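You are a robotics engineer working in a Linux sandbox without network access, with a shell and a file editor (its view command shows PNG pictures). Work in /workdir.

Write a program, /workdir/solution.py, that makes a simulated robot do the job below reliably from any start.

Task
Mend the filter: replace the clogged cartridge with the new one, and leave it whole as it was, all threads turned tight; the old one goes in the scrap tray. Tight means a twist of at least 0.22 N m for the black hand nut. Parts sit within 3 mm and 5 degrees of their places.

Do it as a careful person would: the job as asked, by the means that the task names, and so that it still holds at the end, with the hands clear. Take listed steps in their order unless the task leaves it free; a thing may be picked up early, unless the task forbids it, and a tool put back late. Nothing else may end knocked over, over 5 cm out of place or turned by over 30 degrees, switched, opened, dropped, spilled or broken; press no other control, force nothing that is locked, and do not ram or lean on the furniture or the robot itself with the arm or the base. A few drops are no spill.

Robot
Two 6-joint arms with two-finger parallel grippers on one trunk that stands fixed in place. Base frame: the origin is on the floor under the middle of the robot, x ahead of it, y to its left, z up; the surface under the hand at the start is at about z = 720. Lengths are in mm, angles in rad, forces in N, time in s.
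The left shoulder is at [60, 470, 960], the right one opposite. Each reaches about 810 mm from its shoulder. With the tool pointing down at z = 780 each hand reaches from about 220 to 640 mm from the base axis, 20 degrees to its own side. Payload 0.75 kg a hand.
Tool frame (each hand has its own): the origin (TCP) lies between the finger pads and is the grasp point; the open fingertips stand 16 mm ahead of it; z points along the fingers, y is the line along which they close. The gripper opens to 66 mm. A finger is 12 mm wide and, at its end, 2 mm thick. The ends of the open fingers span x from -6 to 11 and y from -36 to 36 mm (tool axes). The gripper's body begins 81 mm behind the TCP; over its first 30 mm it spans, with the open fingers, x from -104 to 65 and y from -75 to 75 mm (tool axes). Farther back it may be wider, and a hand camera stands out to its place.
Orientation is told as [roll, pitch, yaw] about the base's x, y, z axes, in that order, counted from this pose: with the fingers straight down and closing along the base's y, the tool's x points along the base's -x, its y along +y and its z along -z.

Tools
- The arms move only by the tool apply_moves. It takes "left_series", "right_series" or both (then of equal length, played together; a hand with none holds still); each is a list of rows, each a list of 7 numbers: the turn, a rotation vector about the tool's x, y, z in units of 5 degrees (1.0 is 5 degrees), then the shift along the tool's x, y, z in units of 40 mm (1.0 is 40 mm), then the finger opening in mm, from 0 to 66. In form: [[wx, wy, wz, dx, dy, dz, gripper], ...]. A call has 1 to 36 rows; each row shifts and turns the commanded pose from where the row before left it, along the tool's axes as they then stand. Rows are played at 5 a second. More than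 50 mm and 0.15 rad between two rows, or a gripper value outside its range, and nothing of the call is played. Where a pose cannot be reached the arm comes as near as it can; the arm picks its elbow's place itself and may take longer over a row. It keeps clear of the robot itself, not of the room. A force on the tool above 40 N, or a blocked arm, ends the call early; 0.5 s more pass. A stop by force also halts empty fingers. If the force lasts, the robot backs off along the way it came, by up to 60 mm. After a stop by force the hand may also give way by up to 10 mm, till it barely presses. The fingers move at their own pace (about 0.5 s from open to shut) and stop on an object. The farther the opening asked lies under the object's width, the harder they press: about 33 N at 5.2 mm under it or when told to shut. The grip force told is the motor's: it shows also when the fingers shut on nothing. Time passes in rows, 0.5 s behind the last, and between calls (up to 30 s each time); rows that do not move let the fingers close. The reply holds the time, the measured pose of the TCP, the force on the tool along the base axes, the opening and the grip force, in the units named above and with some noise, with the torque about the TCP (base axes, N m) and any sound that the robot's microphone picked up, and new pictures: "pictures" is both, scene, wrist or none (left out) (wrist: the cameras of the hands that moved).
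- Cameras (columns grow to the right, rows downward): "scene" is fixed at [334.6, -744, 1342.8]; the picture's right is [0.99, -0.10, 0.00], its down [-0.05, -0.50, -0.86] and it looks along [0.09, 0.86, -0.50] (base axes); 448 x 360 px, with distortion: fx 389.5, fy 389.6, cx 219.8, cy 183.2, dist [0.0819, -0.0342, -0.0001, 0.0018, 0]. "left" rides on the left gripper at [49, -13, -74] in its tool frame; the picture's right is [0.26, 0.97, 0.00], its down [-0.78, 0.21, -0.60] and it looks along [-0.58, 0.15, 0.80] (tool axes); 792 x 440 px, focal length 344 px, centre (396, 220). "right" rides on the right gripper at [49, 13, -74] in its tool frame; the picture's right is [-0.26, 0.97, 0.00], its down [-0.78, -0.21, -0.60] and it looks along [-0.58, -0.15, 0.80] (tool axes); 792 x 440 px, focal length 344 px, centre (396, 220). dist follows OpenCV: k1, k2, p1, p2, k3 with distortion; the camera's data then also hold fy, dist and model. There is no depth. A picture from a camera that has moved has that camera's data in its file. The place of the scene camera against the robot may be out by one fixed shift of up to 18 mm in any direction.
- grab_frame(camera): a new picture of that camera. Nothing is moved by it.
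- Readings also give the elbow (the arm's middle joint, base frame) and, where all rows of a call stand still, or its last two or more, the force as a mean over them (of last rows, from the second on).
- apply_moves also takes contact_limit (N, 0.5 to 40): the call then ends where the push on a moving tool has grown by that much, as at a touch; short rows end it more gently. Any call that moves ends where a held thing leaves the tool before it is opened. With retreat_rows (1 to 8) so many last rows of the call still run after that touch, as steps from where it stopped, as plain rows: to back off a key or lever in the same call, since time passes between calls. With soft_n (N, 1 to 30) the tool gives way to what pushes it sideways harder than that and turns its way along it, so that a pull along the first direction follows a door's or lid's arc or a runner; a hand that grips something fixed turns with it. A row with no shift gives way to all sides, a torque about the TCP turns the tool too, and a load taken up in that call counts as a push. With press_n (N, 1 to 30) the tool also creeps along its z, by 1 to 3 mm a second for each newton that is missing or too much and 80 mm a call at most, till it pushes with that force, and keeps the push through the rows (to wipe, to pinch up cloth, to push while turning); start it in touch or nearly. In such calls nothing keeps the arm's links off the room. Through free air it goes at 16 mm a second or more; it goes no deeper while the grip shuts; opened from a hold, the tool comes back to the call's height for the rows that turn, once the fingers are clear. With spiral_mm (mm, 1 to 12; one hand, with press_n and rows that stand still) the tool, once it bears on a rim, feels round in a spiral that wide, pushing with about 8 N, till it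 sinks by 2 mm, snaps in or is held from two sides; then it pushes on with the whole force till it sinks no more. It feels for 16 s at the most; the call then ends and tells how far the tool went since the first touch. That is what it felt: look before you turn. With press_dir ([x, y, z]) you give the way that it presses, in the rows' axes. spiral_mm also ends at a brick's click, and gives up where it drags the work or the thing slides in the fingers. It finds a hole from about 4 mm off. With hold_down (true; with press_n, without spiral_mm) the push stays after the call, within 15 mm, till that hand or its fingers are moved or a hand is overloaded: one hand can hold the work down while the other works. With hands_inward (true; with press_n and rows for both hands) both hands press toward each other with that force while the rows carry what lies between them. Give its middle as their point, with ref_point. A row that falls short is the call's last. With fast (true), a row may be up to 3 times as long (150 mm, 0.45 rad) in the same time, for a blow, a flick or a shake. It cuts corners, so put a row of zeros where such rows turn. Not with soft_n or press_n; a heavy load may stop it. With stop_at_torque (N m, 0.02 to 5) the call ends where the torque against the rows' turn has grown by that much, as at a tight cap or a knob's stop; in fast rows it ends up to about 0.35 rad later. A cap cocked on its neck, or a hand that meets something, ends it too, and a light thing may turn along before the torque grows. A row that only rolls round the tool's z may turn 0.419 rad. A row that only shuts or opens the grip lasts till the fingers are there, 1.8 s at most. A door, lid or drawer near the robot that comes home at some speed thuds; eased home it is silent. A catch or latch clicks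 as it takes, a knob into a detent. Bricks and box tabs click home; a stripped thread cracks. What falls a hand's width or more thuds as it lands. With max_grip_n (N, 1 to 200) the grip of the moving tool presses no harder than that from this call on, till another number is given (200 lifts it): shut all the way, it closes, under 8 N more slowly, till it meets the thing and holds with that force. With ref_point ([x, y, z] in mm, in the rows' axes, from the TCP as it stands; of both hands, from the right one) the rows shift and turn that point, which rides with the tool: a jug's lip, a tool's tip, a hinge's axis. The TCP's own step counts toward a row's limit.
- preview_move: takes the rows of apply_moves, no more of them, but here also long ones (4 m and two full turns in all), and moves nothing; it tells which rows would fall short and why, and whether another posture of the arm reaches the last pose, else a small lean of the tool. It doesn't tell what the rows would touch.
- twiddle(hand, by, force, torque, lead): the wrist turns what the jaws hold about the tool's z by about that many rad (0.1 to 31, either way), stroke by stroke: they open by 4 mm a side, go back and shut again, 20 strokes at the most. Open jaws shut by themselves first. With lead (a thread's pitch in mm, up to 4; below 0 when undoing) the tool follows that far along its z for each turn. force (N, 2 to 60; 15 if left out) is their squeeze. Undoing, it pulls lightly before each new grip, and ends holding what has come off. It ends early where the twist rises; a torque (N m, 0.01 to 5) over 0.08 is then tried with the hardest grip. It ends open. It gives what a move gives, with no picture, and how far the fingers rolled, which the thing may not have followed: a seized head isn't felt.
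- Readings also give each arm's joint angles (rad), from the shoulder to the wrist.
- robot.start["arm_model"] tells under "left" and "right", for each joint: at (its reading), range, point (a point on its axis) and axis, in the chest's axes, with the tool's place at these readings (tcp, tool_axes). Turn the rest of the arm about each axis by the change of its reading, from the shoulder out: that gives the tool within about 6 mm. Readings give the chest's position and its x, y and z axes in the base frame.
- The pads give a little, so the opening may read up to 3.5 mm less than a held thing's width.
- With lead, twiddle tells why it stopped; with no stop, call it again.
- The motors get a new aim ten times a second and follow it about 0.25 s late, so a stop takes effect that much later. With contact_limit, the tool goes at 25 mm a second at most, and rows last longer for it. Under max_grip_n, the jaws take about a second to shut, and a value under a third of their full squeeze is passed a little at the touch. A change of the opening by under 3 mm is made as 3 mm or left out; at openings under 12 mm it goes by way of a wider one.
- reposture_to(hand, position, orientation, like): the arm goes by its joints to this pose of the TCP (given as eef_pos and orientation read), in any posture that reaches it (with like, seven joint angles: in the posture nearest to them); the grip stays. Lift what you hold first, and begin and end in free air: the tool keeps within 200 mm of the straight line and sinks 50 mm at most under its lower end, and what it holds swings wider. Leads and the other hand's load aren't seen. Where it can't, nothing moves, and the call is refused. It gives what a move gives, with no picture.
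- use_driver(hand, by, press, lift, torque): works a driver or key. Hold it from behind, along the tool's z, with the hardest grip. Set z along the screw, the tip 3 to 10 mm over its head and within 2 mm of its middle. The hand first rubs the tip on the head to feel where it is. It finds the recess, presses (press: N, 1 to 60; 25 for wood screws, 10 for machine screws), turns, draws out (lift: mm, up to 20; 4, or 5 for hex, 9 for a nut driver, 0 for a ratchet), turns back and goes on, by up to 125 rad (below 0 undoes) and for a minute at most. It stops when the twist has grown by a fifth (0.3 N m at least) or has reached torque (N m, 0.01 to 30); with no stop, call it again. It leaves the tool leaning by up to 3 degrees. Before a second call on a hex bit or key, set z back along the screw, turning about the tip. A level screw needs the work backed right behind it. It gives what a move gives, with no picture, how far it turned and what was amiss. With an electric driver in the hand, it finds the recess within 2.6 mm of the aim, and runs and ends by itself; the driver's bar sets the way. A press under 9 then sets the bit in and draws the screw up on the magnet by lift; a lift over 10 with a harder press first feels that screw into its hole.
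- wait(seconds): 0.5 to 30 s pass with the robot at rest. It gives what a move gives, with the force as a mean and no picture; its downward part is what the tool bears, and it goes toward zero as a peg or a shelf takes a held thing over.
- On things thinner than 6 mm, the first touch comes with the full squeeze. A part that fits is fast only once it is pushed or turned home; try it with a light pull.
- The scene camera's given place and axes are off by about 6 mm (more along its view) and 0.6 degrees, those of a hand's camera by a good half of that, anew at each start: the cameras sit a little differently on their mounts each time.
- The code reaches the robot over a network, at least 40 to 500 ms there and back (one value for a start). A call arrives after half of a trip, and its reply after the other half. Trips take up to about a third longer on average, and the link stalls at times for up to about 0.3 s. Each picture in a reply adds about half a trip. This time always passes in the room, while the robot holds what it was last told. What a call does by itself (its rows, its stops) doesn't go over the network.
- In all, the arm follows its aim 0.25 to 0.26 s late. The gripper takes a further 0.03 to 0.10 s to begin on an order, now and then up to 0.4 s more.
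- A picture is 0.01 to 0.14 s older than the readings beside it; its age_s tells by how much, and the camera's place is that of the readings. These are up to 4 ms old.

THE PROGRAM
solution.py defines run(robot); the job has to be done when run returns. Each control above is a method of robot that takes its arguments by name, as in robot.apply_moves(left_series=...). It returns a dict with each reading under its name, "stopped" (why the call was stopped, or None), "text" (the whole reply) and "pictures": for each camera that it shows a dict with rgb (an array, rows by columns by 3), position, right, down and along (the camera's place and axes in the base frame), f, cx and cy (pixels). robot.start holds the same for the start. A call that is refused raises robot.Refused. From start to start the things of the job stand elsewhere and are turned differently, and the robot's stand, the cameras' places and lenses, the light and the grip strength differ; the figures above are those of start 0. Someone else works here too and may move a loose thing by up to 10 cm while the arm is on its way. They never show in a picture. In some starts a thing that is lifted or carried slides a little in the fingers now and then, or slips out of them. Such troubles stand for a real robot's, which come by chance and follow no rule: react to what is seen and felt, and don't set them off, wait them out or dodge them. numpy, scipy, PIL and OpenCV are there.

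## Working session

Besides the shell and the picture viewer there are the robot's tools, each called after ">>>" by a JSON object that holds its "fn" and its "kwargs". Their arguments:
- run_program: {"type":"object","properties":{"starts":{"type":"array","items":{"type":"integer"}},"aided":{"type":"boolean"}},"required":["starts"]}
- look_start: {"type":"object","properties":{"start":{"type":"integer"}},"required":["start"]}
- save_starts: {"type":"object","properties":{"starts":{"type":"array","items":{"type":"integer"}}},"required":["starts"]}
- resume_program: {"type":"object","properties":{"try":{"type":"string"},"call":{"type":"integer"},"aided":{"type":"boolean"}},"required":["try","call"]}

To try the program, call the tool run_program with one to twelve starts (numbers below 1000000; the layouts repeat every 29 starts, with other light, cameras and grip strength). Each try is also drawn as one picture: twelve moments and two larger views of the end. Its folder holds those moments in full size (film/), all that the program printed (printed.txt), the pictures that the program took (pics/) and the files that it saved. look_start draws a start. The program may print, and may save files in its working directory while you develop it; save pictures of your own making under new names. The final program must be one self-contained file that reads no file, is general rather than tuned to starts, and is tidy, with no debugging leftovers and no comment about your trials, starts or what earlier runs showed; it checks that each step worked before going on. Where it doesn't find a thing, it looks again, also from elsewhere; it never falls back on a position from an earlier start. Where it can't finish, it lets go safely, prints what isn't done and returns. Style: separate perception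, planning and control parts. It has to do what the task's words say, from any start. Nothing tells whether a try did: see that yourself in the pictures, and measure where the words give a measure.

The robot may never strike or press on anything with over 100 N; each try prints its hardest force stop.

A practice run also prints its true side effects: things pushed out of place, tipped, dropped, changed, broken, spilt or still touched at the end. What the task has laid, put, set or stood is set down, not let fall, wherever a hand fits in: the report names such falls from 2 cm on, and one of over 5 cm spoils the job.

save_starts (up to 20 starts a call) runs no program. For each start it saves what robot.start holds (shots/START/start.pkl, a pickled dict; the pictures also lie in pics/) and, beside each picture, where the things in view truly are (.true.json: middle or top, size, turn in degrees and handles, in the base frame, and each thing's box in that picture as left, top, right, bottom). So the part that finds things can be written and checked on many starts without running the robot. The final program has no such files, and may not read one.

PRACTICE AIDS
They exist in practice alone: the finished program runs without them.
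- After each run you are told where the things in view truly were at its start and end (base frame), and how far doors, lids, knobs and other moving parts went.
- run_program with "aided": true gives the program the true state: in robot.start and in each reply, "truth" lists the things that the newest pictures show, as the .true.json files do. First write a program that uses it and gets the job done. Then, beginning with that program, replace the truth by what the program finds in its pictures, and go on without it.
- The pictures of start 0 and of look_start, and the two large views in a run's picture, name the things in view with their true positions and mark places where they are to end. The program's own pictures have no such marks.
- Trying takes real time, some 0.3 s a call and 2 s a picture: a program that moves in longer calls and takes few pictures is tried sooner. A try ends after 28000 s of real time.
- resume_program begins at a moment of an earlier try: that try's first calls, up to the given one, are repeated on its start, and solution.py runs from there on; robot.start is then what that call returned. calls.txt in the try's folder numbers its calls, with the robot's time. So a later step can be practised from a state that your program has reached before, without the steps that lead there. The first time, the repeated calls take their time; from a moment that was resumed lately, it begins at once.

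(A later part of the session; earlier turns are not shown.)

```bash
cd /workdir; cat src/30_shapes.py src/40_perception.py
```

```text
# ======================================================================================
# Perception, part 1: the shapes and colours of the things
# ======================================================================================

# Mean and spread of ln(blue/green), ln(red/green) and ln(green), each less that of the table top.
COLOURS = {
    "wood": ((0.00, 0.00, -0.05), (0.08, 0.05, 0.35)),
    "pale": ((0.40, -0.11, 0.25), (0.14, 0.08, 0.28)),
    "dark": ((0.50, -0.14, -1.15), (0.14, 0.09, 0.45)),
    "blue": ((0.97, -0.59, -0.70), (0.16, 0.14, 0.50)),
    "red": ((0.40, 0.93, -1.10), (0.22, 0.22, 0.50)),
    "brown": ((0.15, 0.22, -0.50), (0.12, 0.09, 0.40)),
}
SIDES = np.array([[np.cos(a), np.sin(a), 0] for a in np.arange(16) * np.pi / 8] + [UP, -UP])


def rings(*profile, lobes=0.0):
    """Corners of a round piece from (radius, height) pairs; lobes makes it six-sided."""
    angle = np.arange(48) * np.pi / 24
    scale = 1 - lobes * np.cos(3 * angle) ** 2
    return np.vstack([np.c_[r * scale * np.cos(angle), r * scale * np.sin(angle), 0 * angle + z] for r, z in profile])


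def block(x_range, y_range, corner, *profile):
    """Corners of a box with round upright edges, from (inset, height) pairs."""
    angle = (np.linspace(0, 1, 8) + np.arange(4)[:, None]).ravel() * np.pi / 2
    x = np.where(np.repeat([1, 0, 0, 1], 8), x_range[1] - corner, x_range[0] + corner)
    y = np.where(np.repeat([1, 1, 0, 0], 8), y_range[1] - corner, y_range[0] + corner)
    return np.vstack([np.c_[x + (corner - inset) * np.cos(angle), y + (corner - inset) * np.sin(angle), 0 * angle + z]
                      for inset, z in profile])


class Part:
    """A convex piece of a thing. One without a colour is not looked for, but it hides and obstructs."""

    def __init__(self, points, colour=None):
        self.points, self.colour = points, colour
        self.extent = (points @ SIDES.T).max(0)
        self.skin = points[::max(1, len(points) // 32)]

    def distances(self, points):
        """How far points in the thing's frame lie outside each bounding plane."""
        return points @ SIDES.T - self.extent

    def hides(self, eye, points, margin):
        near, far = self.distances(eye) - margin, self.distances(points) - margin
        crossing = near / np.where(near == far, 1e-9, near - far)
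        enters = np.where(near > 0, np.where(far > 0, np.inf, crossing), 0).max(1)
        leaves = np.where((near <= 0) & (far > 0), crossing, 1).min(1)
        return enters <= leaves


def cartridge_parts(colour):
    return [Part(rings((21.6, 0), (21.85, 0.3), (21.85, 5.4)), "dark"), Part(rings((21.5, 5.4), (21.5, 94.6)), colour),
            Part(rings((21.85, 94.6), (21.85, 99.7), (21.6, 100)), "dark")]


# Every thing has its origin in the middle of its underside; the base has it under the rod.
SHAPES = {
    "base": [Part(block((-55, 95.4), (-50, 50), 18.7, (2.5, 0), (0, 2.3), (0, 23), (2.9, 26)), "pale"),
             Part(rings((4, 26), (4, 154))),
             Part(block((62, 78), (-8, 8), 7, (0, 26), (0, 104))),
             Part(block((66, 142), (-6, 6), 5, (0, 68), (0, 104))),
             Part(block((14, 26), (50, 68), 1, (0, 7), (0, 19)))],
    "housing": [Part(rings((29.3, 0.6), (29.3, 6.9)), "blue"), Part(rings((28.5, 8), (28.5, 109))),
                Part(rings((29.8, 110), (29.8, 116.1), (27.9, 118)), "blue")],
    "nut": [Part(rings((10.1, 0), (10.1, 13.4)), "dark"),
            Part(rings((18.7, 13.4), (18.7, 24.5), (16.7, 26), lobes=0.19), "dark")],
    "old cartridge": cartridge_parts("brown"),
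    "new cartridge": cartridge_parts("pale"),
    "tray": [Part(block((-75, 75), (-69.7, 69.7), 11.5, (2.4, 0), (0, 32.3), (1.2, 33.5)), "red")],
}

# How high above the table each part's underside lies in the whole filter.
SEATS = {"old cartridge": 34.0, "new cartridge": 34.0, "housing": 26.0, "nut": 144.0}
ROD_TOP, TRAY_FLOOR, THREAD_PITCH, THREAD_LENGTH = 154.0, 4.0, 1.25, 7.2

# The hand, in the tool frame. A finger's points are given outwards from the face of its pad.
FINGER_TIP = np.array([[15.2, 15.7, -18], [8.7, 0.2, 15.6], [-1.2, -0.2, 14.56], [-15.7, 3.85, -24.9]])
FINGER_ROOT = np.array([[20, 34, -42], [20, 75, -55], [-27, 6, -55], [-20, 75, -62]])
GRIPPER_BODY = Part(block((-104, 65), (-75, 75), 20, (0, -200), (0, -81)))
CAMERA_BODY = Part(block((35, 80), (-36, 36), 5, (0, -105), (0, -62)))
CAMERA_MOUNT = {
    "left": pose([48.5, -12.8, -74.5], Rotation.from_matrix(
        [[0.2559, -0.7759, -0.5766], [0.9667, 0.2053, 0.1528], [0, -0.5965, 0.8026]]).as_matrix()),
    "right": pose([48.6, 12.7, -73.7], Rotation.from_matrix(
        [[-0.2559, -0.7759, -0.5766], [0.9667, -0.2053, -0.1528], [0, -0.5965, 0.8026]]).as_matrix()),
}


def finger_points(points, gap, side):
    return (points + [0, gap / 2, 0]) * [1, side, 1]


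def hand_parts(gap):
    sections = [[(-7, 12, 0, 8, 0), (-2, 9, 0, 2, 16)], [(-16, 16, 0, 19, -25), (-7, 12, 0, 8, 0)],
                [(-25, 22, 0, 42, -81), (-16, 16, 0, 19, -25)]]
    fingers = [np.array([[x, y, z] for x0, x1, y0, y1, z in section for x in (x0, x1) for y in (y0, y1)])
               for section in sections]
    return [GRIPPER_BODY, CAMERA_BODY] + [Part(finger_points(f, gap, side)) for f in fingers for side in (1, -1)]


class Thing(Frame):
    """A rigid thing of the job. It is unknown until it has been found."""

    def __init__(self, belief, name):
        super().__init__(belief, None, pose(), spread(0, 0))
        self.name, self.parts, self.known = name, SHAPES[name], False
        corners = np.vstack([part.points for part in self.parts])
        self.height, self.radius = corners[:, 2].max(), np.hypot(*corners[:, :2].T).max()

    def outline(self, view):
        """For each coloured part: points on its outline (base frame), their outward normals, the colour."""
        frame = self.pose()
        for part in self.parts:
            corners = apply(frame, part.points)
            pixels, depth = view.project(corners)
            if part.colour and depth.min() > 15:
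                loop = cv2.convexHull(pixels.astype(np.float32), returnPoints=False).ravel()
                yield *view.trace(corners[np.r_[loop, loop[0]]]), part


class Hand(Frame):
    """The tool frame, with the arm's chain of frames behind it and the camera's on it."""

    def __init__(self, belief, side):
        shoulder = Frame(belief, None, pose(SHOULDER[side]), spread(4, (0.015, 0.015, 0.001)))
        self.linkage = Linkage(belief, shoulder, np.array([0.02, 0.02, 0.02, 0.05, 0.035, 0.05]))
        super().__init__(belief, self.linkage, pose(), spread(0, 0))
        self.mount = Frame(belief, self, CAMERA_MOUNT[side], spread(3, 0.005))
        self.camera = Frame(belief, self.mount, pose(), spread(0, 0))
        self.name, self.gap = side, 66.0

    @property
    def parts(self):
        return hand_parts(self.gap)

    def read(self, tool_reading):
        """Takes the pose that the motors tell. What the model leaves over wanders as the arm moves."""
        reading = backward(pose(-SHOULDER[self.name]) @ tool_reading)
        kept = np.exp(-np.linalg.norm(reading - self.linkage.reading) / 0.7)
        self.linkage.reading = reading
        self.local = blend(pose(), self.local, kept)
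        self.belief.covariance[self.index] *= kept
        self.belief.covariance[:, self.index] *= kept
        self.loosen(spread(0.5, 0.0015) * np.sqrt(1 - kept ** 2))

    def reading_for(self, tool):
        return self.linkage.reading_for(tool @ inverse(self.local))

    def outline(self, view):
        for side in (1, -1):
            corners = finger_points(FINGER_TIP, self.gap, side)
            yield *view.trace(apply(self.pose(), corners)), Part(corners, "shade")


# ======================================================================================
# Perception, part 2: fitting outlines to pictures
# ======================================================================================

def sample(image, pixels):
    pixels = pixels.astype(np.float32)
    return cv2.remap(image, pixels[..., 0], pixels[..., 1], cv2.INTER_LINEAR, borderMode=cv2.BORDER_REPLICATE)


class View:
    """A picture of a hand's camera, with a likelihood map for each colour."""

    def __init__(self, picture, hand, wood):
        self.hand, self.focal = hand, picture["f"]
        self.centre = np.array([picture["cx"], picture["cy"]]) - 0.5
        self.image = cv2.GaussianBlur(picture["rgb"].astype(np.float32), (0, 0), 0.7)
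        red, green, blue = np.moveaxis(np.log(self.image + 6), 2, 0)
        tints = np.dstack([blue - green, red - green, green])
        woody = (np.abs(tints[..., 0] + 0.57) < 0.17) & (np.abs(tints[..., 1] - 0.2) < 0.13) & (green > 4.2)
        self.wood = np.median(tints[woody], axis=0) if woody.mean() > 0.08 else wood
        scores = np.array([-0.5 * (((tints - np.float32(self.wood + mean)) / np.float32(sigma)) ** 2).sum(2)
                           for mean, sigma in COLOURS.values()])
        scores = np.exp(scores - scores.max(0))
        self.maps = dict(zip(COLOURS, scores / scores.sum(0)))
        self.maps["shade"] = np.clip(1.4 * (self.wood[2] - green) + 0.2, 0, 1).astype(np.float32)
        self.aim()
        self.mask_fingers()

    def aim(self):
        self.camera = self.hand.camera.pose()

    def project(self, points):
        local = apply(inverse(self.camera), points)
        return local[..., :2] / np.maximum(local[..., 2:], 1) * self.focal + self.centre, local[..., 2]

    def mask_fingers(self):
        covered = np.zeros(self.image.shape[:2], np.uint8)
        for side in (1, -1):
            corners = finger_points(np.vstack([FINGER_TIP, FINGER_ROOT]), self.hand.gap, side)
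            pixels = self.project(apply(self.hand.pose(), corners))[0]
            cv2.fillConvexPoly(covered, cv2.convexHull(np.int32(np.clip(pixels, -5000, 5000))), 1)
        self.clear = cv2.dilate(covered, np.ones((11, 11), np.uint8)) == 0

    def shows(self, pixels, past_fingers=True):
        """Which pixels lie in the picture and are not covered by the hand's own fingers."""
        size = np.array(self.clear.shape[::-1])
        inside = ((pixels > 4) & (pixels < size - 5)).all(-1)
        column, row = np.moveaxis(np.clip(pixels, 0, size - 1).astype(int), -1, 0)
        return inside & self.clear[row, column] if past_fingers else inside

    def trace(self, corners):
        """Points along a convex chain of corners, a few pixels apart, and the normals in the picture."""
        pixels = self.project(corners)[0]
        steps = np.diff(pixels, axis=0)
        lengths = np.linalg.norm(steps, axis=1) + 1e-9
        ends = np.cumsum(lengths)
        along = np.arange(1, ends[-1], max(3.5, ends[-1] / 300))
        k = np.searchsorted(ends, along)
        share = 1 - (ends[k] - along) / lengths[k]
        normals = steps[k, ::-1] * [1, -1] / lengths[k, None]
        normals *= np.sign(((pixels[k] - pixels.mean(0)) * normals).sum(1))[:, None]
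        return corners[k] + (corners[k + 1] - corners[k]) * share[:, None], normals

    def profiles(self, image, pixels, normals, offsets):
        line = pixels[:, None] + normals[:, None] * offsets[:, None]
        tangents = (normals[:, ::-1] * [-1, 1])[:, None]
        return sum(sample(image, line + tangents * aside) for aside in (-1.3, 0, 1.3)) / 3

    def edges(self, pixels, normals, colour, reach):
        """How far along each normal the colour ends, and how well that shows (0 to 1).

        Glare can take the colour off a surface, so close to the expected place any sharp step counts in part.
        """
        if reach > 3:
            offsets = np.arange(-reach - 2.0, reach + 2.1)
            values = self.profiles(self.maps[colour], pixels, normals, offsets)
            slopes, offsets = values[:, :-4] - values[:, 4:], offsets[2:-2]
            found = slopes.max(1) > 0.3
        else:
            offsets = np.arange(-reach - 2.0, reach + 2.1, 0.5)
            values = self.profiles(self.image, pixels, normals, offsets)
            contrast = values[:, offsets < -1.5].mean(1) - values[:, offsets > 1.5].mean(1)
            values = (values * contrast[:, None]).sum(2)
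            slopes, offsets = values[:, :-2] - values[:, 2:], offsets[1:-1]
            sides = self.profiles(self.maps[colour], pixels, normals, np.array([-5.0, -3, 3, 5]))
            strength = (contrast ** 2).sum(1)
            coloured = sides[:, :2].max(1) - sides[:, 2:].min(1) > 0.35
            found = np.maximum(coloured & (strength > 12 ** 2), 0.6 * ((strength > 25 ** 2) & (slopes.max(1) > 0.25 * strength)))
        weighted = slopes * np.exp(-0.5 * (offsets / reach) ** 2)
        best = np.clip(weighted.argmax(1), 1, len(offsets) - 2)
        before, peak, after = (slopes[np.arange(len(best)), best + k] for k in (-1, 0, 1))
        fraction = np.clip((before - after) / (2 * np.minimum(before - 2 * peak + after, -1e-6)), -1, 1)
        distances = offsets[best] + fraction * (offsets[1] - offsets[0])
        return distances, found * (np.abs(distances) < reach)


class Fit:
    """Moves the estimate so that the outlines of some things lie on the edges in a view."""

    REACHES = (20, 14, 10, 7, 5, 4, 3, 2, 2)

    def __init__(self, view, things, others):
        self.view, self.things, self.others = view, things, others
        self.count, self.support, self.surprise = 0, 0.0, 0.0

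    def arcs(self):
        """The visible stretches of outline: (thing, colour, points, pixels, normals)."""
        view, result = self.view, []
        view.aim()
        solids = [(other, inverse(other.pose()), other.parts) for other in self.others if other is not view.hand]
        for thing in self.things:
            for points, normals, part in thing.outline(view):
                pixels = view.project(points)[0]
                seen = view.shows(pixels, past_fingers=thing is not view.hand)
                for other, frame, solid in solids if thing is not view.hand else []:
                    eye, local = apply(frame, view.camera[:3, 3]), apply(frame, points)
                    for piece in solid:
                        if piece is not part and seen.any():
                            seen[seen] = ~piece.hides(eye, local[seen], -0.7 if other in self.things else 1.5)
                if seen.sum() > 2:
                    result.append((thing, part.colour, points[seen], pixels[seen], normals[seen]))
        return result

    def gradients(self, points, normals):
        """How each point's distance along its normal changes with a small motion of the thing."""
        local = apply(inverse(self.view.camera), points)
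        slope = np.c_[normals, -(normals * local[:, :2]).sum(1) / local[:, 2]] * self.view.focal / local[:, 2:]
        slope = slope @ self.view.camera[:3, :3].T
        return np.c_[slope, np.cross(points, slope)]

    def jacobian(self, thing):
        return thing.jacobian() - self.view.hand.camera.jacobian()

    def uncertainty(self, arcs):
        """Three standard deviations of the outline's place, in pixels."""
        worst = 0.0
        for thing, _, points, _, normals in arcs:
            rows = self.gradients(points[::3], normals[::3]) @ self.jacobian(thing)
            worst = max(worst, ((rows @ thing.belief.covariance) * rows).sum(1).max())
        return 3 * np.sqrt(worst)

    def best_shift(self, arcs, reach):
        steps = np.arange(-reach, reach + 1.0, 2)
        shifts = np.dstack(np.meshgrid(steps, steps)).reshape(-1, 1, 2)
        score = 0
        for _, colour, _, pixels, normals in arcs:
            image = self.view.maps[colour]
            contrast = sample(image, pixels - 3 * normals + shifts) - sample(image, pixels + 3 * normals + shifts)
            score = score + contrast.sum(1) / np.sqrt(len(pixels))
        return shifts[np.argmax(score * (1 - 0.2 * (shifts ** 2).sum((1, 2)) / reach ** 2)), 0]

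    def measure(self, stage):
        reach, shift = stage
        size = 6 * len(self.things)
        information, pull, hits = np.zeros((size, size)), np.zeros(size), []
        for thing, colour, points, pixels, normals in self.arcs():
            if shift is None:
                distances, found = self.view.edges(pixels, normals, colour, reach)
                scale = max(0.6, reach / 4)
                weights = found ** 2 / (1 + (distances / (2 * scale if reach > 3 else scale)) ** 2) / (2 * scale) ** 2
                hits.append(found * (np.abs(distances) < 1.2))
            else:
                distances, weights = normals @ shift, np.full(len(points), 0.01)
            rows = self.gradients(points, normals)
            common = rows.T @ weights / (weights.sum() + 1 / 0.35 ** 2)  # blur widens a whole outline alike
            own = slice(6 * self.things.index(thing), 6 * self.things.index(thing) + 6)
            information[own, own] += rows.T @ (rows * weights[:, None]) - np.outer(common, rows.T @ weights)
            pull[own] += rows.T @ (weights * distances) - common * (weights @ distances)
        self.count = sum(map(len, hits))
        self.support = sum(map(np.sum, hits)) / max(self.count, 1)
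        return np.vstack([self.jacobian(thing) for thing in self.things]), information, pull

    def run(self, least_support=0.5, reach=None):
        """True if the things show where they are believed to be; None if too little of them can show."""
        belief, hand = self.view.hand.belief, self.view.hand
        saved = belief.save()
        hand.camera.reset(hand.mount, pose(), spread(0.15, 0.0012))
        arcs = self.arcs()
        if sum(len(arc[2]) for arc in arcs) < 20:
            return None
        reach = reach or np.clip(self.uncertainty(arcs), 4, 50)
        stages = [(r, None) for r in self.REACHES if r <= reach]
        if reach > 8:
            stages = [(reach, self.best_shift(arcs, reach))] + stages
        self.surprise = belief.update(self.measure, stages)
        if self.count >= 20 and self.support >= least_support and self.surprise < 6:
            return True
        belief.restore(saved)
        self.view.aim()
        return False


def stances(thing):
    """The turns in which a thing may stand on the table."""
    count, span = {"base": (24, 2 * np.pi), "tray": (10, np.pi), "nut": (3, np.pi / 3)}.get(thing.name, (1, 0))
    return [pose(UP * TABLE, UP * span * k / count) for k in range(count)]


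def colour_patches(group):
    """Points, in the first thing's frame, at which a colour should show: in the parts, and round the foot."""
    root, patches = group[0], []
    for thing in group:
        for part in thing.parts:
            if part.colour:
                middle, picked = part.points.mean(0), part.points[np.arange(16) * 37 % len(part.points)]
                inner = middle + (picked - middle) * np.tile([[0.6], [0.85]], (8, 1))
                patches.append((apply(inverse(root.pose()) @ thing.pose(), inner), part.colour))
    foot = np.vstack([part.points for part in root.parts if part.colour])
    apron = (foot[(foot @ SIDES[:16].T).argmax(0)] + 12 * SIDES[:16]) * [1, 1, 0]
    return patches + [(apron, "wood")]


def candidates(view, group, near, radius, count=4):
    """The poses on the table at which the picture best has the colours of a thing and what it carries."""
    steps = np.arange(-radius, radius + 1, 7.0)
    grid = np.stack(np.meshgrid(near[0] + steps, near[1] + steps, [0.0]), -1).reshape(-1, 3)
    grid = grid[(grid[:, 0] > 200) & view.shows(view.project(grid + UP * (TABLE + 20))[0])]
    patches, turns = colour_patches(group), stances(group[0])
    scores = np.zeros((len(turns), len(grid)))
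    for score, turn in zip(scores, turns):
        alive = np.arange(len(grid))
        for points, colour in patches:
            if len(alive):
                pixels = view.project(grid[alive, None] + apply(turn, points))[0]
                seen = view.shows(pixels)
                match = (sample(view.maps[colour], pixels) * seen).sum(1) / np.maximum(seen.sum(1), 1)
                score[alive] += seen.mean(1) * np.log((0.1 + match) / 0.4)
                alive = alive[score[alive] > -1.0]
    result = []
    while len(result) < count and scores.size and scores.max() > 0.6:
        turn, place = np.unravel_index(scores.argmax(), scores.shape)
        result.append(pose(grid[place]) @ turns[turn])
        scores[:, np.linalg.norm(grid - grid[place], axis=1) < 25] = 0
    return result


class Scene:
    """What is known of the things and the hands, kept up to date from pictures."""

    ON_TABLE = np.array([1.0, 1.0, 0.0, 0.0, 0.0, 1.0])

    def __init__(self):
        self.belief = Belief()
        self.hands = {side: Hand(self.belief, side) for side in HANDS}
        self.things = {name: Thing(self.belief, name) for name in SHAPES}
        self.wood = {side: np.array([-0.54, 0.2, 4.95]) for side in HANDS}
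        self.cells = np.stack(np.meshgrid(np.arange(180, 760, 10.0), np.arange(-560, 480, 10.0), [TABLE]), -1)[:, :, 0]
        self.bare = np.zeros(self.cells.shape[:2], bool)
        base = self.things["base"]
        for name, height in SEATS.items():
            if name != "new cartridge":
                self.things[name].reset(base, pose(UP * height), spread((0.5, 0.5, 0.2), (0.002, 0.002, 0.05)))

    def solids(self):
        return [thing for thing in self.things.values() if thing.known] + list(self.hands.values())

    def group(self, thing):
        """A thing together with what it carries."""
        return [thing] + [other for other in self.things.values() if other.parent is thing]

    def view(self, side, picture):
        hand = self.hands[side]
        axes = Rotation.from_matrix(np.array([picture["right"], picture["down"], picture["along"]]).T)
        hand.read(pose(picture["position"], axes.as_matrix()) @ inverse(CAMERA_MOUNT[side]))
        hand.camera.reset(hand.mount, pose(), spread(0, 0))
        view = View(picture, hand, self.wood[side])
        self.wood[side] = view.wood
        return view

    def fit(self, view, things, **options):
        return Fit(view, things, self.solids()).run(**options)

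    def fit_fingers(self, view):
        found = self.fit(view, [view.hand])
        view.mask_fingers()
        return found

    def search(self, view, thing, near=(500, -50), radius=520):
        """Looks for a thing that stands somewhere on the table."""
        group, saved = self.group(thing), self.belief.save()
        known, best = thing.known, (0.0, saved)
        for member in group:
            member.known = True
        for guess in candidates(view, group, near, radius):
            thing.reset(None, guess, self.ON_TABLE * spread(40, 0.3))
            fit = Fit(view, group, self.solids())
            if fit.run(least_support=0.6, reach=20) and fit.support * np.sqrt(fit.count) > best[0]:
                best = (fit.support * np.sqrt(fit.count), self.belief.save())
            self.belief.restore(saved)
            view.aim()
        self.belief.restore(best[1])
        view.aim()
        for member in group:
            member.known = known or best[0] > 0
        return bool(best[0] > 0)

    def observe(self, view):
        """Checks every known thing against a view, and seeks nearby for those that have been moved."""
        results = {}
        for thing in self.things.values():
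            if thing.known and not isinstance(thing.parent, Thing):
                fit = Fit(view, self.group(thing), self.solids())
                found = fit.run(least_support=0.4)
                if found is False and thing.parent is None and fit.support < 0.3:
                    found = self.search(view, thing, thing.position(), 130)
                results.update({member.name: found for member in self.group(thing)})
        if any(results.values()):
            pixels = view.project(self.cells)[0]
            self.bare |= view.shows(pixels) & (sample(view.maps["wood"], pixels) > 0.7)
        return results
```

```bash
cd /workdir; cat src/50_control.py src/60_planning.py
```

```text
# ======================================================================================
# Control: soft joints with friction, driven to true poses
# ======================================================================================

def line(start, end, step=25.0, turn=0.12):
    """Poses along a straight way, without its start."""
    change = difference(start, end)
    count = int(max(np.linalg.norm(change[:3]) / step, np.linalg.norm(change[3:]) / turn)) + 1
    return [blend(start, end, (k + 1) / count) for k in range(count)]


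class Arm:
    """Sends one arm its rows. The command leads the wanted angles by the joints' sag and friction."""

    LEASH = 15.0  # between calls the robot keeps its command this near to the measured place
    SCATTER = np.array([1.0, 2.5, 3.0, 1.2, 3.0, 2.0]) / 1000  # of where a joint comes to rest

    def __init__(self, rig, side):
        self.rig, self.side, self.hand = rig, side, rig.scene.hands[side]
        self.friction = np.array([2.5, 12.0, 6.0, 2.8, 4.5, 2.2]) / 1000
        self.bias = np.zeros(6)
        self.doubt = np.tile(np.diag([1.0, 0.5]), (6, 1, 1))  # of each joint's bias and friction, in scatters
        self.opening = 66.0
        self.command, self.command_known = None, False

    def value(self, name):
        return self.rig.reply[f"{self.side}_{name}"]

    def tool_reading(self):
        turn = Rotation.from_euler("xyz", self.value("orientation")).as_matrix() @ FINGERS_DOWN
        return pose(self.value("eef_pos"), turn)

    def sag(self, joints):
        tool, screws = forward(joints)
        levers = -(screws[2] + np.cross(screws[3:].T, apply(tool, UP * -110))[:, 2])
        return levers * [0, 38e-6, 0, 0, 60e-6, 0] + [0, 0, 0.009, 0, 0, 0] + self.bias

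    def commanded(self, joints):
        return pose(SHOULDER[self.side]) @ forward(joints)[0]

    def synchronise(self):
        """Rows count from the commanded pose, which is not told: in free air, set it to a known one."""
        joints = self.hand.linkage.reading
        command = self.commanded(joints - self.sag(joints))
        orientation = Rotation.from_matrix(command[:3, :3] @ FINGERS_DOWN).as_euler("xyz")
        self.rig.call("reposture_to", hand=self.side, position=command[:3, 3].tolist(),
                      orientation=orientation.tolist(), like=list(self.value("joint angles")))
        self.command, self.command_known = command, True

    def play(self, commands, turn=0.148, **options):
        """Plays commanded poses as rows. Returns why the robot stopped early, or None."""
        steps = [step for start, end in zip([self.command] + commands, commands) for step in line(start, end, 42, turn)]
        for first in range(0, len(steps), 36):
            chunk = steps[first:first + 36]
            changes = [difference(start, end) for start, end in zip([self.command] + chunk, chunk)]
            rows = [np.r_[change[3:] / np.radians(5), change[:3] / 40, self.opening].round(6).tolist()
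                    for change in changes]
            stopped = self.rig.call("apply_moves", **{self.side + "_series": rows}, **options)["stopped"]
            if stopped:
                self.command, self.command_known = self.tool_reading(), False
                if "force" in stopped or "blocked" in stopped:
                    raise Trouble(f"the {self.side} arm has met something: {stopped}")
                return stopped
            lag = chunk[-1][:3, 3] - self.value("eef_pos")
            self.command = pose(lag * min(self.LEASH / max(np.linalg.norm(lag), 1) - 1, 0)) @ chunk[-1]
        return None

    def follow(self, path, free=True, strained=False, **options):
        """Moves the true tool through the poses, one in each row; at the end the joints' strain is taken off."""
        if not reachable(self.hand, *path, slack=0.08):
            raise Trouble(f"a pose is out of the {self.side} arm's reach")
        joints, strain, commands = self.hand.linkage.reading, np.zeros(6), []
        for tool in path:
            wanted = self.hand.reading_for(tool)
            strain = np.clip(strain + (wanted - joints) / 0.0008, -1, 1)
            joints, way = wanted, np.trunc(strain)
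            commands.append(self.commanded(joints - self.sag(joints) + way * self.friction))
        rest = self.commanded(joints - self.sag(joints))
        stopped = self.play(commands + commands[-1:] * 2 + ([] if strained else [rest]), **options)
        if free and not stopped:
            self.learn(np.clip(self.hand.linkage.reading - joints, -3 * self.SCATTER, 3 * self.SCATTER), way)
        return stopped

    def learn(self, missed, way):
        """Recursive least squares for the bias and the friction of each joint that has just moved."""
        for joint in np.flatnonzero(way):
            row, doubt = np.array([1.0, -way[joint]]), self.doubt[joint] + np.diag([0.025, 0.004])
            gain = doubt @ row / (1 + row @ doubt @ row)
            self.doubt[joint] = doubt - np.outer(gain, row @ doubt)
            self.bias[joint] += gain[0] * missed[joint]
            self.friction[joint] = max(self.friction[joint] + gain[1] * missed[joint], 0.001)

    def move(self, tool, step=25.0, **options):
        return self.follow(line(self.hand.pose(), tool, step), **options)

    def error(self, tool, point=(0, 0, 0)):
        """How far a point of the tool is from where it would be at the given pose."""
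        return apply(self.hand.pose(), point) - apply(tool, point)

    def settle(self, tool, sideways=0.8, upright=1.5, point=(0, 0, 0), tries=8):
        """Repeats a move until a point of the tool is within tolerance. Returns whether it is."""
        for attempt in range(tries + 1):
            error = self.error(tool, point)
            if np.hypot(*error[:2]) < sideways and abs(error[2]) < upright \
                    and np.linalg.norm(difference(self.hand.pose(), tool)[3:]) < 0.015:
                return True
            if attempt == tries or self.move(tool):
                return False

    def roll(self, angle, pace=0.41, **options):
        """Turns the last joint alone, by so much in each row."""
        count = int(abs(angle) / pace) + 1
        return self.play([self.command @ pose(turn=UP * angle * (k + 1) / count) for k in range(count)], 0.415, **options)

    def press(self, depth):
        """Bears down on what the tool touches, with about 1.2 N for each mm."""
        return self.follow([raised(self.hand.pose(), -depth)], free=False, strained=True)

    def feel(self, tool, beyond=12.0, step=4.5):
        """Goes down in short steps to a pose and beyond it. Returns whether something has stopped the tool."""
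        height = self.error(tool)[2]
        while height > -beyond:
            before, height = self.error(tool)[2], height - step
            self.follow([raised(tool, height)], free=False)
            reached = self.error(tool)[2]
            if reached - height > 4 and before - reached < 0.45 * step:
                return True
        return False

    def relax(self):
        """Takes the push off whatever the tool touches."""
        joints = self.hand.linkage.reading
        return self.play([self.commanded(joints - self.sag(joints))])

    def fingers(self, opening, force=200):
        self.opening = float(opening)
        self.play([self.command] * 2, max_grip_n=force)
        return self.hand.gap


class Rig:
    """The robot: passes calls on and feeds their readings and pictures to the scene."""

    def __init__(self, robot):
        self.robot, self.scene, self.reply = robot, Scene(), robot.start
        self.arms = {side: Arm(self, side) for side in HANDS}
        self.take(robot.start)

    def take(self, reply):
        self.reply = reply
        for arm in self.arms.values():
            arm.hand.read(arm.tool_reading())
            arm.hand.gap = float(arm.value("finger_gap"))

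    def call(self, name, **arguments):
        self.take(getattr(self.robot, name)(**arguments))
        return self.reply

    def view(self, arm):
        return self.scene.view(arm.side, self.robot.grab_frame(camera=arm.side)["pictures"][arm.side])


# ======================================================================================
# Planning: reach, clearance, viewpoints, grasps, free places and ways
# ======================================================================================

JOINT_RANGE = np.array([[-2.9, -1.0, ELBOW_STRAIGHT + 0.28, -2.9, 0.3, -2.93], [2.9, 1.1, 2.7, 2.9, 2.09, 2.93]])
REST = {"left": tool_pose((270, 320, 1060), -0.62, 0.2), "right": tool_pose((270, -320, 1060), 0.62, 0.2)}
CARRY_LEVEL = TABLE + ROD_TOP + 14  # the underside of a carried thing clears everything that stands about
GRIP_HEIGHT = {"nut": 22.0, "housing": 92.0, "old cartridge": 76.0, "new cartridge": 76.0}


def reachable(hand, *tools, slack=0.0):
    return all((JOINT_RANGE[0] - slack < joints).all() and (joints < JOINT_RANGE[1] + slack).all()
               for joints in map(hand.reading_for, tools))


def awkwardness(hand, tool):
    """Grows as the wrist is twisted or the elbow stretched; infinite out of reach."""
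    if not reachable(hand, tool):
        return np.inf
    joints = hand.reading_for(tool)
    return 0.4 * abs(joints[3]) + 0.1 * abs(joints[5]) + 1.5 * max(0.0, 0.75 + ELBOW_STRAIGHT - joints[2])


def heading_to(hand, point):
    return bearing(SHOULDER[hand.name], point)


def range_to(hand, point):
    return np.hypot(*(point[:2] - SHOULDER[hand.name][:2]))


def backed(tool, distance):
    return tool @ pose(UP * -distance)


def looking_at(hand, point, distance, tilt, swing=0.0):
    """A tool pose that shows a point in the open part of the picture, between the fingertips."""
    sight = CAMERA_MOUNT[hand.name][:3, :3] @ [0, -0.15, 1]
    tool = tool_pose((0, 0, 0), heading_to(hand, point) + swing, tilt)
    return pose(point - apply(tool, CAMERA_MOUNT[hand.name][:3, 3] + sight * distance)) @ tool


def entry_depth(thing):
    """How far the tool is drawn back from its grasp for the fingertips to be clear of the thing."""
    return thing.height - GRIP_HEIGHT[thing.name] + 28


def within_reach(hand, tool):
    """The pose, drawn towards the shoulder as far as is needed."""
    inward = pose(rot(UP * heading_to(hand, tool[:3, 3])) @ [-12, 0, 0])
    for _ in range(20):
        if reachable(hand, tool):
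            break
        tool = inward @ tool
    return tool


class Place:
    """Where a thing's underside is to stand: an offset from the thing that bears it, or a point on the table."""

    def __init__(self, support, offset):
        self.support, self.offset = support, np.array(offset, float)
        self.on_rod = support is not None and support.name == "base"

    def position(self):
        return apply(self.support.pose(), self.offset) if self.support else self.offset

    def headroom(self):
        """How far a thing has to go straight up to be free of the place."""
        return CARRY_LEVEL - self.position()[2] if self.on_rod else 45.0


def place_of(thing):
    return Place(thing.parent, thing.local[:3, 3])


class Planner:
    def __init__(self, scene):
        self.scene = scene

    # ---- clearance and ways ----

    def clearance(self, hand, tools, ignore=(), gap=None):
        """The least distance of the hand and its load, at any of the poses, from all other things."""
        held = [thing for thing in self.scene.things.values() if thing.parent is hand]
        own = [(pose(), part) for part in hand_parts(gap or hand.gap)]
        own += [(thing.local, part) for thing in held if thing not in ignore for part in thing.parts]
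        own_points = np.vstack([apply(frame, part.skin) for frame, part in own])
        swept = np.vstack([apply(tool, own_points) for tool in tools])
        least = 4 * (swept[:, 2].min() - TABLE)  # the table's height is known far better than the things' places
        for other in self.scene.solids():
            if other is not hand and other not in held and other not in ignore:
                frame, parts = other.pose(), other.parts
                local = apply(inverse(frame), swept)
                points = apply(frame, np.vstack([part.skin for part in parts]))
                points = np.vstack([apply(inverse(tool), points) for tool in tools])
                distances = [part.distances(local).max(1).min() for part in parts]
                distances += [part.distances(apply(inverse(place), points)).max(1).min() for place, part in own]
                least = min(least, min(distances) - (25 if isinstance(other, Hand) else 0))
        return least

    def route(self, hand, goal, margin=25.0):
        """Poses from here to the goal: straight if that is clear, else over the top. None if there is no way."""
        start = hand.pose()
        margin = min(margin, self.clearance(hand, [start, goal]) - 1)
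        if margin < 1 or not reachable(hand, goal):
            return None
        top = max(start[2, 3], goal[2, 3])
        for height in [None, *np.arange(top, 1140, 35)]:
            corners = [start, goal]
            if height:
                corners[1:1] = [within_reach(hand, raised(end, height - end[2, 3])) for end in corners]
            path = [tool for a, b in zip(corners, corners[1:]) for tool in line(a, b)]
            if reachable(hand, *path, slack=0.05) and self.clearance(hand, path) >= margin:
                return path
        return None

    def way_to_view(self, hand, point, distance, tilt, swing=0.0, margin=30.0):
        """A route to the viewpoint nearest to the wished one that can be had."""
        for farther in (0, 30, 60, 100, 150, 220):
            for more in (0, 0.12, -0.12, 0.25, -0.25, 0.4):
                tool = looking_at(hand, point, distance + farther, tilt + more, swing)
                if reachable(hand, tool) and tool[2, 3] > 915 and self.clearance(hand, [tool]) > margin:
                    path = self.route(hand, tool)
                    if path:
                        return path
        return None

    # ---- grasps and places ----

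    def stance(self, hand, thing, frame, grasp, headroom):
        """The easiest clear way for a hand to hold a round thing that has the given pose: (cost, tool).

        The grasp is the tool's pose in the thing's frame; it may be turned freely about the thing's axis.
        """
        options = []
        for angle in np.arange(36) * np.pi / 18:
            tool = frame @ pose(turn=UP * angle) @ grasp
            if abs(tool[2, 1]) < 0.25 and reachable(hand, tool):
                tools = [tool, backed(tool, entry_depth(thing)), raised(tool, headroom / 2), raised(tool, headroom)]
                options.append((max(awkwardness(hand, one) for one in tools) + abs(tool[2, 1]), tools))
        ignore = [thing, *self.scene.hands.values()] + [other for other in self.scene.things.values()
                                                        if other.name in SEATS and other.parent
                                                        and np.hypot(*(other.position() - frame[:3, 3])[:2]) < 10]
        for cost, tools in sorted(options, key=lambda option: option[0]):
            if cost < np.inf and self.clearance(hand, tools, ignore, 66.0) > 10:
                return cost, tools[0]
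        return np.inf, None

    def placing(self, hand, thing, place, grasp=None):
        """The easiest way to stand a thing at a place: (cost, tool)."""
        frame = pose(place.position(), UP * heading_to(hand, place.position()))
        return self.stance(hand, thing, frame, inverse(thing.local) if grasp is None else grasp, place.headroom())

    def grasp(self, thing, onward=None):
        """The easiest (hand, tool) to take a thing with, such that it can be stood at the place; or None."""
        best, choice = np.inf, None
        tilts = (0.0, 0.08, 0.16, 0.3, 0.45, 0.6) if thing.name == "nut" else (0.15, 0.3, 0.45, 0.6, 0.75, 0.9, 1.05)
        for hand in self.scene.hands.values():
            frame = pose(thing.position(), UP * heading_to(hand, thing.position()))
            for tilt in tilts:
                grasp = tool_pose(UP * GRIP_HEIGHT[thing.name], 0, tilt)
                cost, tool = self.stance(hand, thing, frame, grasp, place_of(thing).headroom()) if tilt < best else (np.inf, None)
                if onward and cost < np.inf:
                    cost += self.placing(hand, thing, onward, grasp)[0]
                if cost + tilt < best:
                    best, choice = cost + tilt, (hand, tool)
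        return choice

    def free_places(self, thing):
        """Places on bare table top for a thing, with a cost for lying near the others; the best first."""
        cells = self.scene.cells.reshape(-1, 3)
        room = 10 * cv2.distanceTransform(np.pad(self.scene.bare, 1).astype(np.uint8), cv2.DIST_L2, 5)[1:-1, 1:-1].ravel()
        cost = np.where(room > thing.radius + 22, 0.01 * np.maximum(0, 100 - room), np.inf)
        for other in self.scene.things.values():
            if other.known and other is not thing:
                corners = apply(other.pose(), np.vstack([part.skin for part in other.parts]))
                apart = np.linalg.norm(cells[:, None, :2] - corners[:, :2], axis=2).min(1)
                cost += np.where(apart > thing.radius + 35, 0.008 * np.maximum(0, 150 - apart), np.inf)
                cost[np.linalg.norm(cells - other.position(), axis=1) < other.radius * (other.name == "tray")] = np.inf
        return cells, cost

    def parking(self, thing, hands, usable):
        """The best free place, near the thing and within easy reach of the hands, that passes a test."""
        cells, cost = self.free_places(thing)
        cost += 0.002 * np.linalg.norm(cells - thing.position(), axis=1) + 0.003 * np.maximum(0, cells[:, 0] - 480)
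        for hand in hands:
            ranges = np.linalg.norm(cells[:, :2] - SHOULDER[hand.name][:2], axis=1)
            cost += 0.006 * np.maximum(0, np.abs(ranges - 420) - 70)
        for _ in range(30):
            best = cost.argmin()
            if cost[best] < np.inf and usable(Place(None, cells[best])):
                return Place(None, cells[best])
            cost[np.linalg.norm(cells - cells[best], axis=1) < 30] = np.inf
        raise Trouble(f"there is no free place for the {thing.name}")

    @staticmethod
    def stroke(hand, centre):
        """The least tilt with which a hand can swing round the nut, and how far it can to either side."""
        top = centre + UP * 8
        for tilt in (0.0, 0.06, 0.12, 0.18, 0.25, 0.35, 0.5):
            middle, span = tool_pose(top, heading_to(hand, top), tilt), 0.0
            while span < 2.5 and reachable(hand, *(swung(middle, top, side * (span + 0.2)) for side in (1, 0, -1))):
                span += 0.2
            if span > 0.9:
                return tilt, span
        raise Trouble("the nut cannot be turned from here")
```

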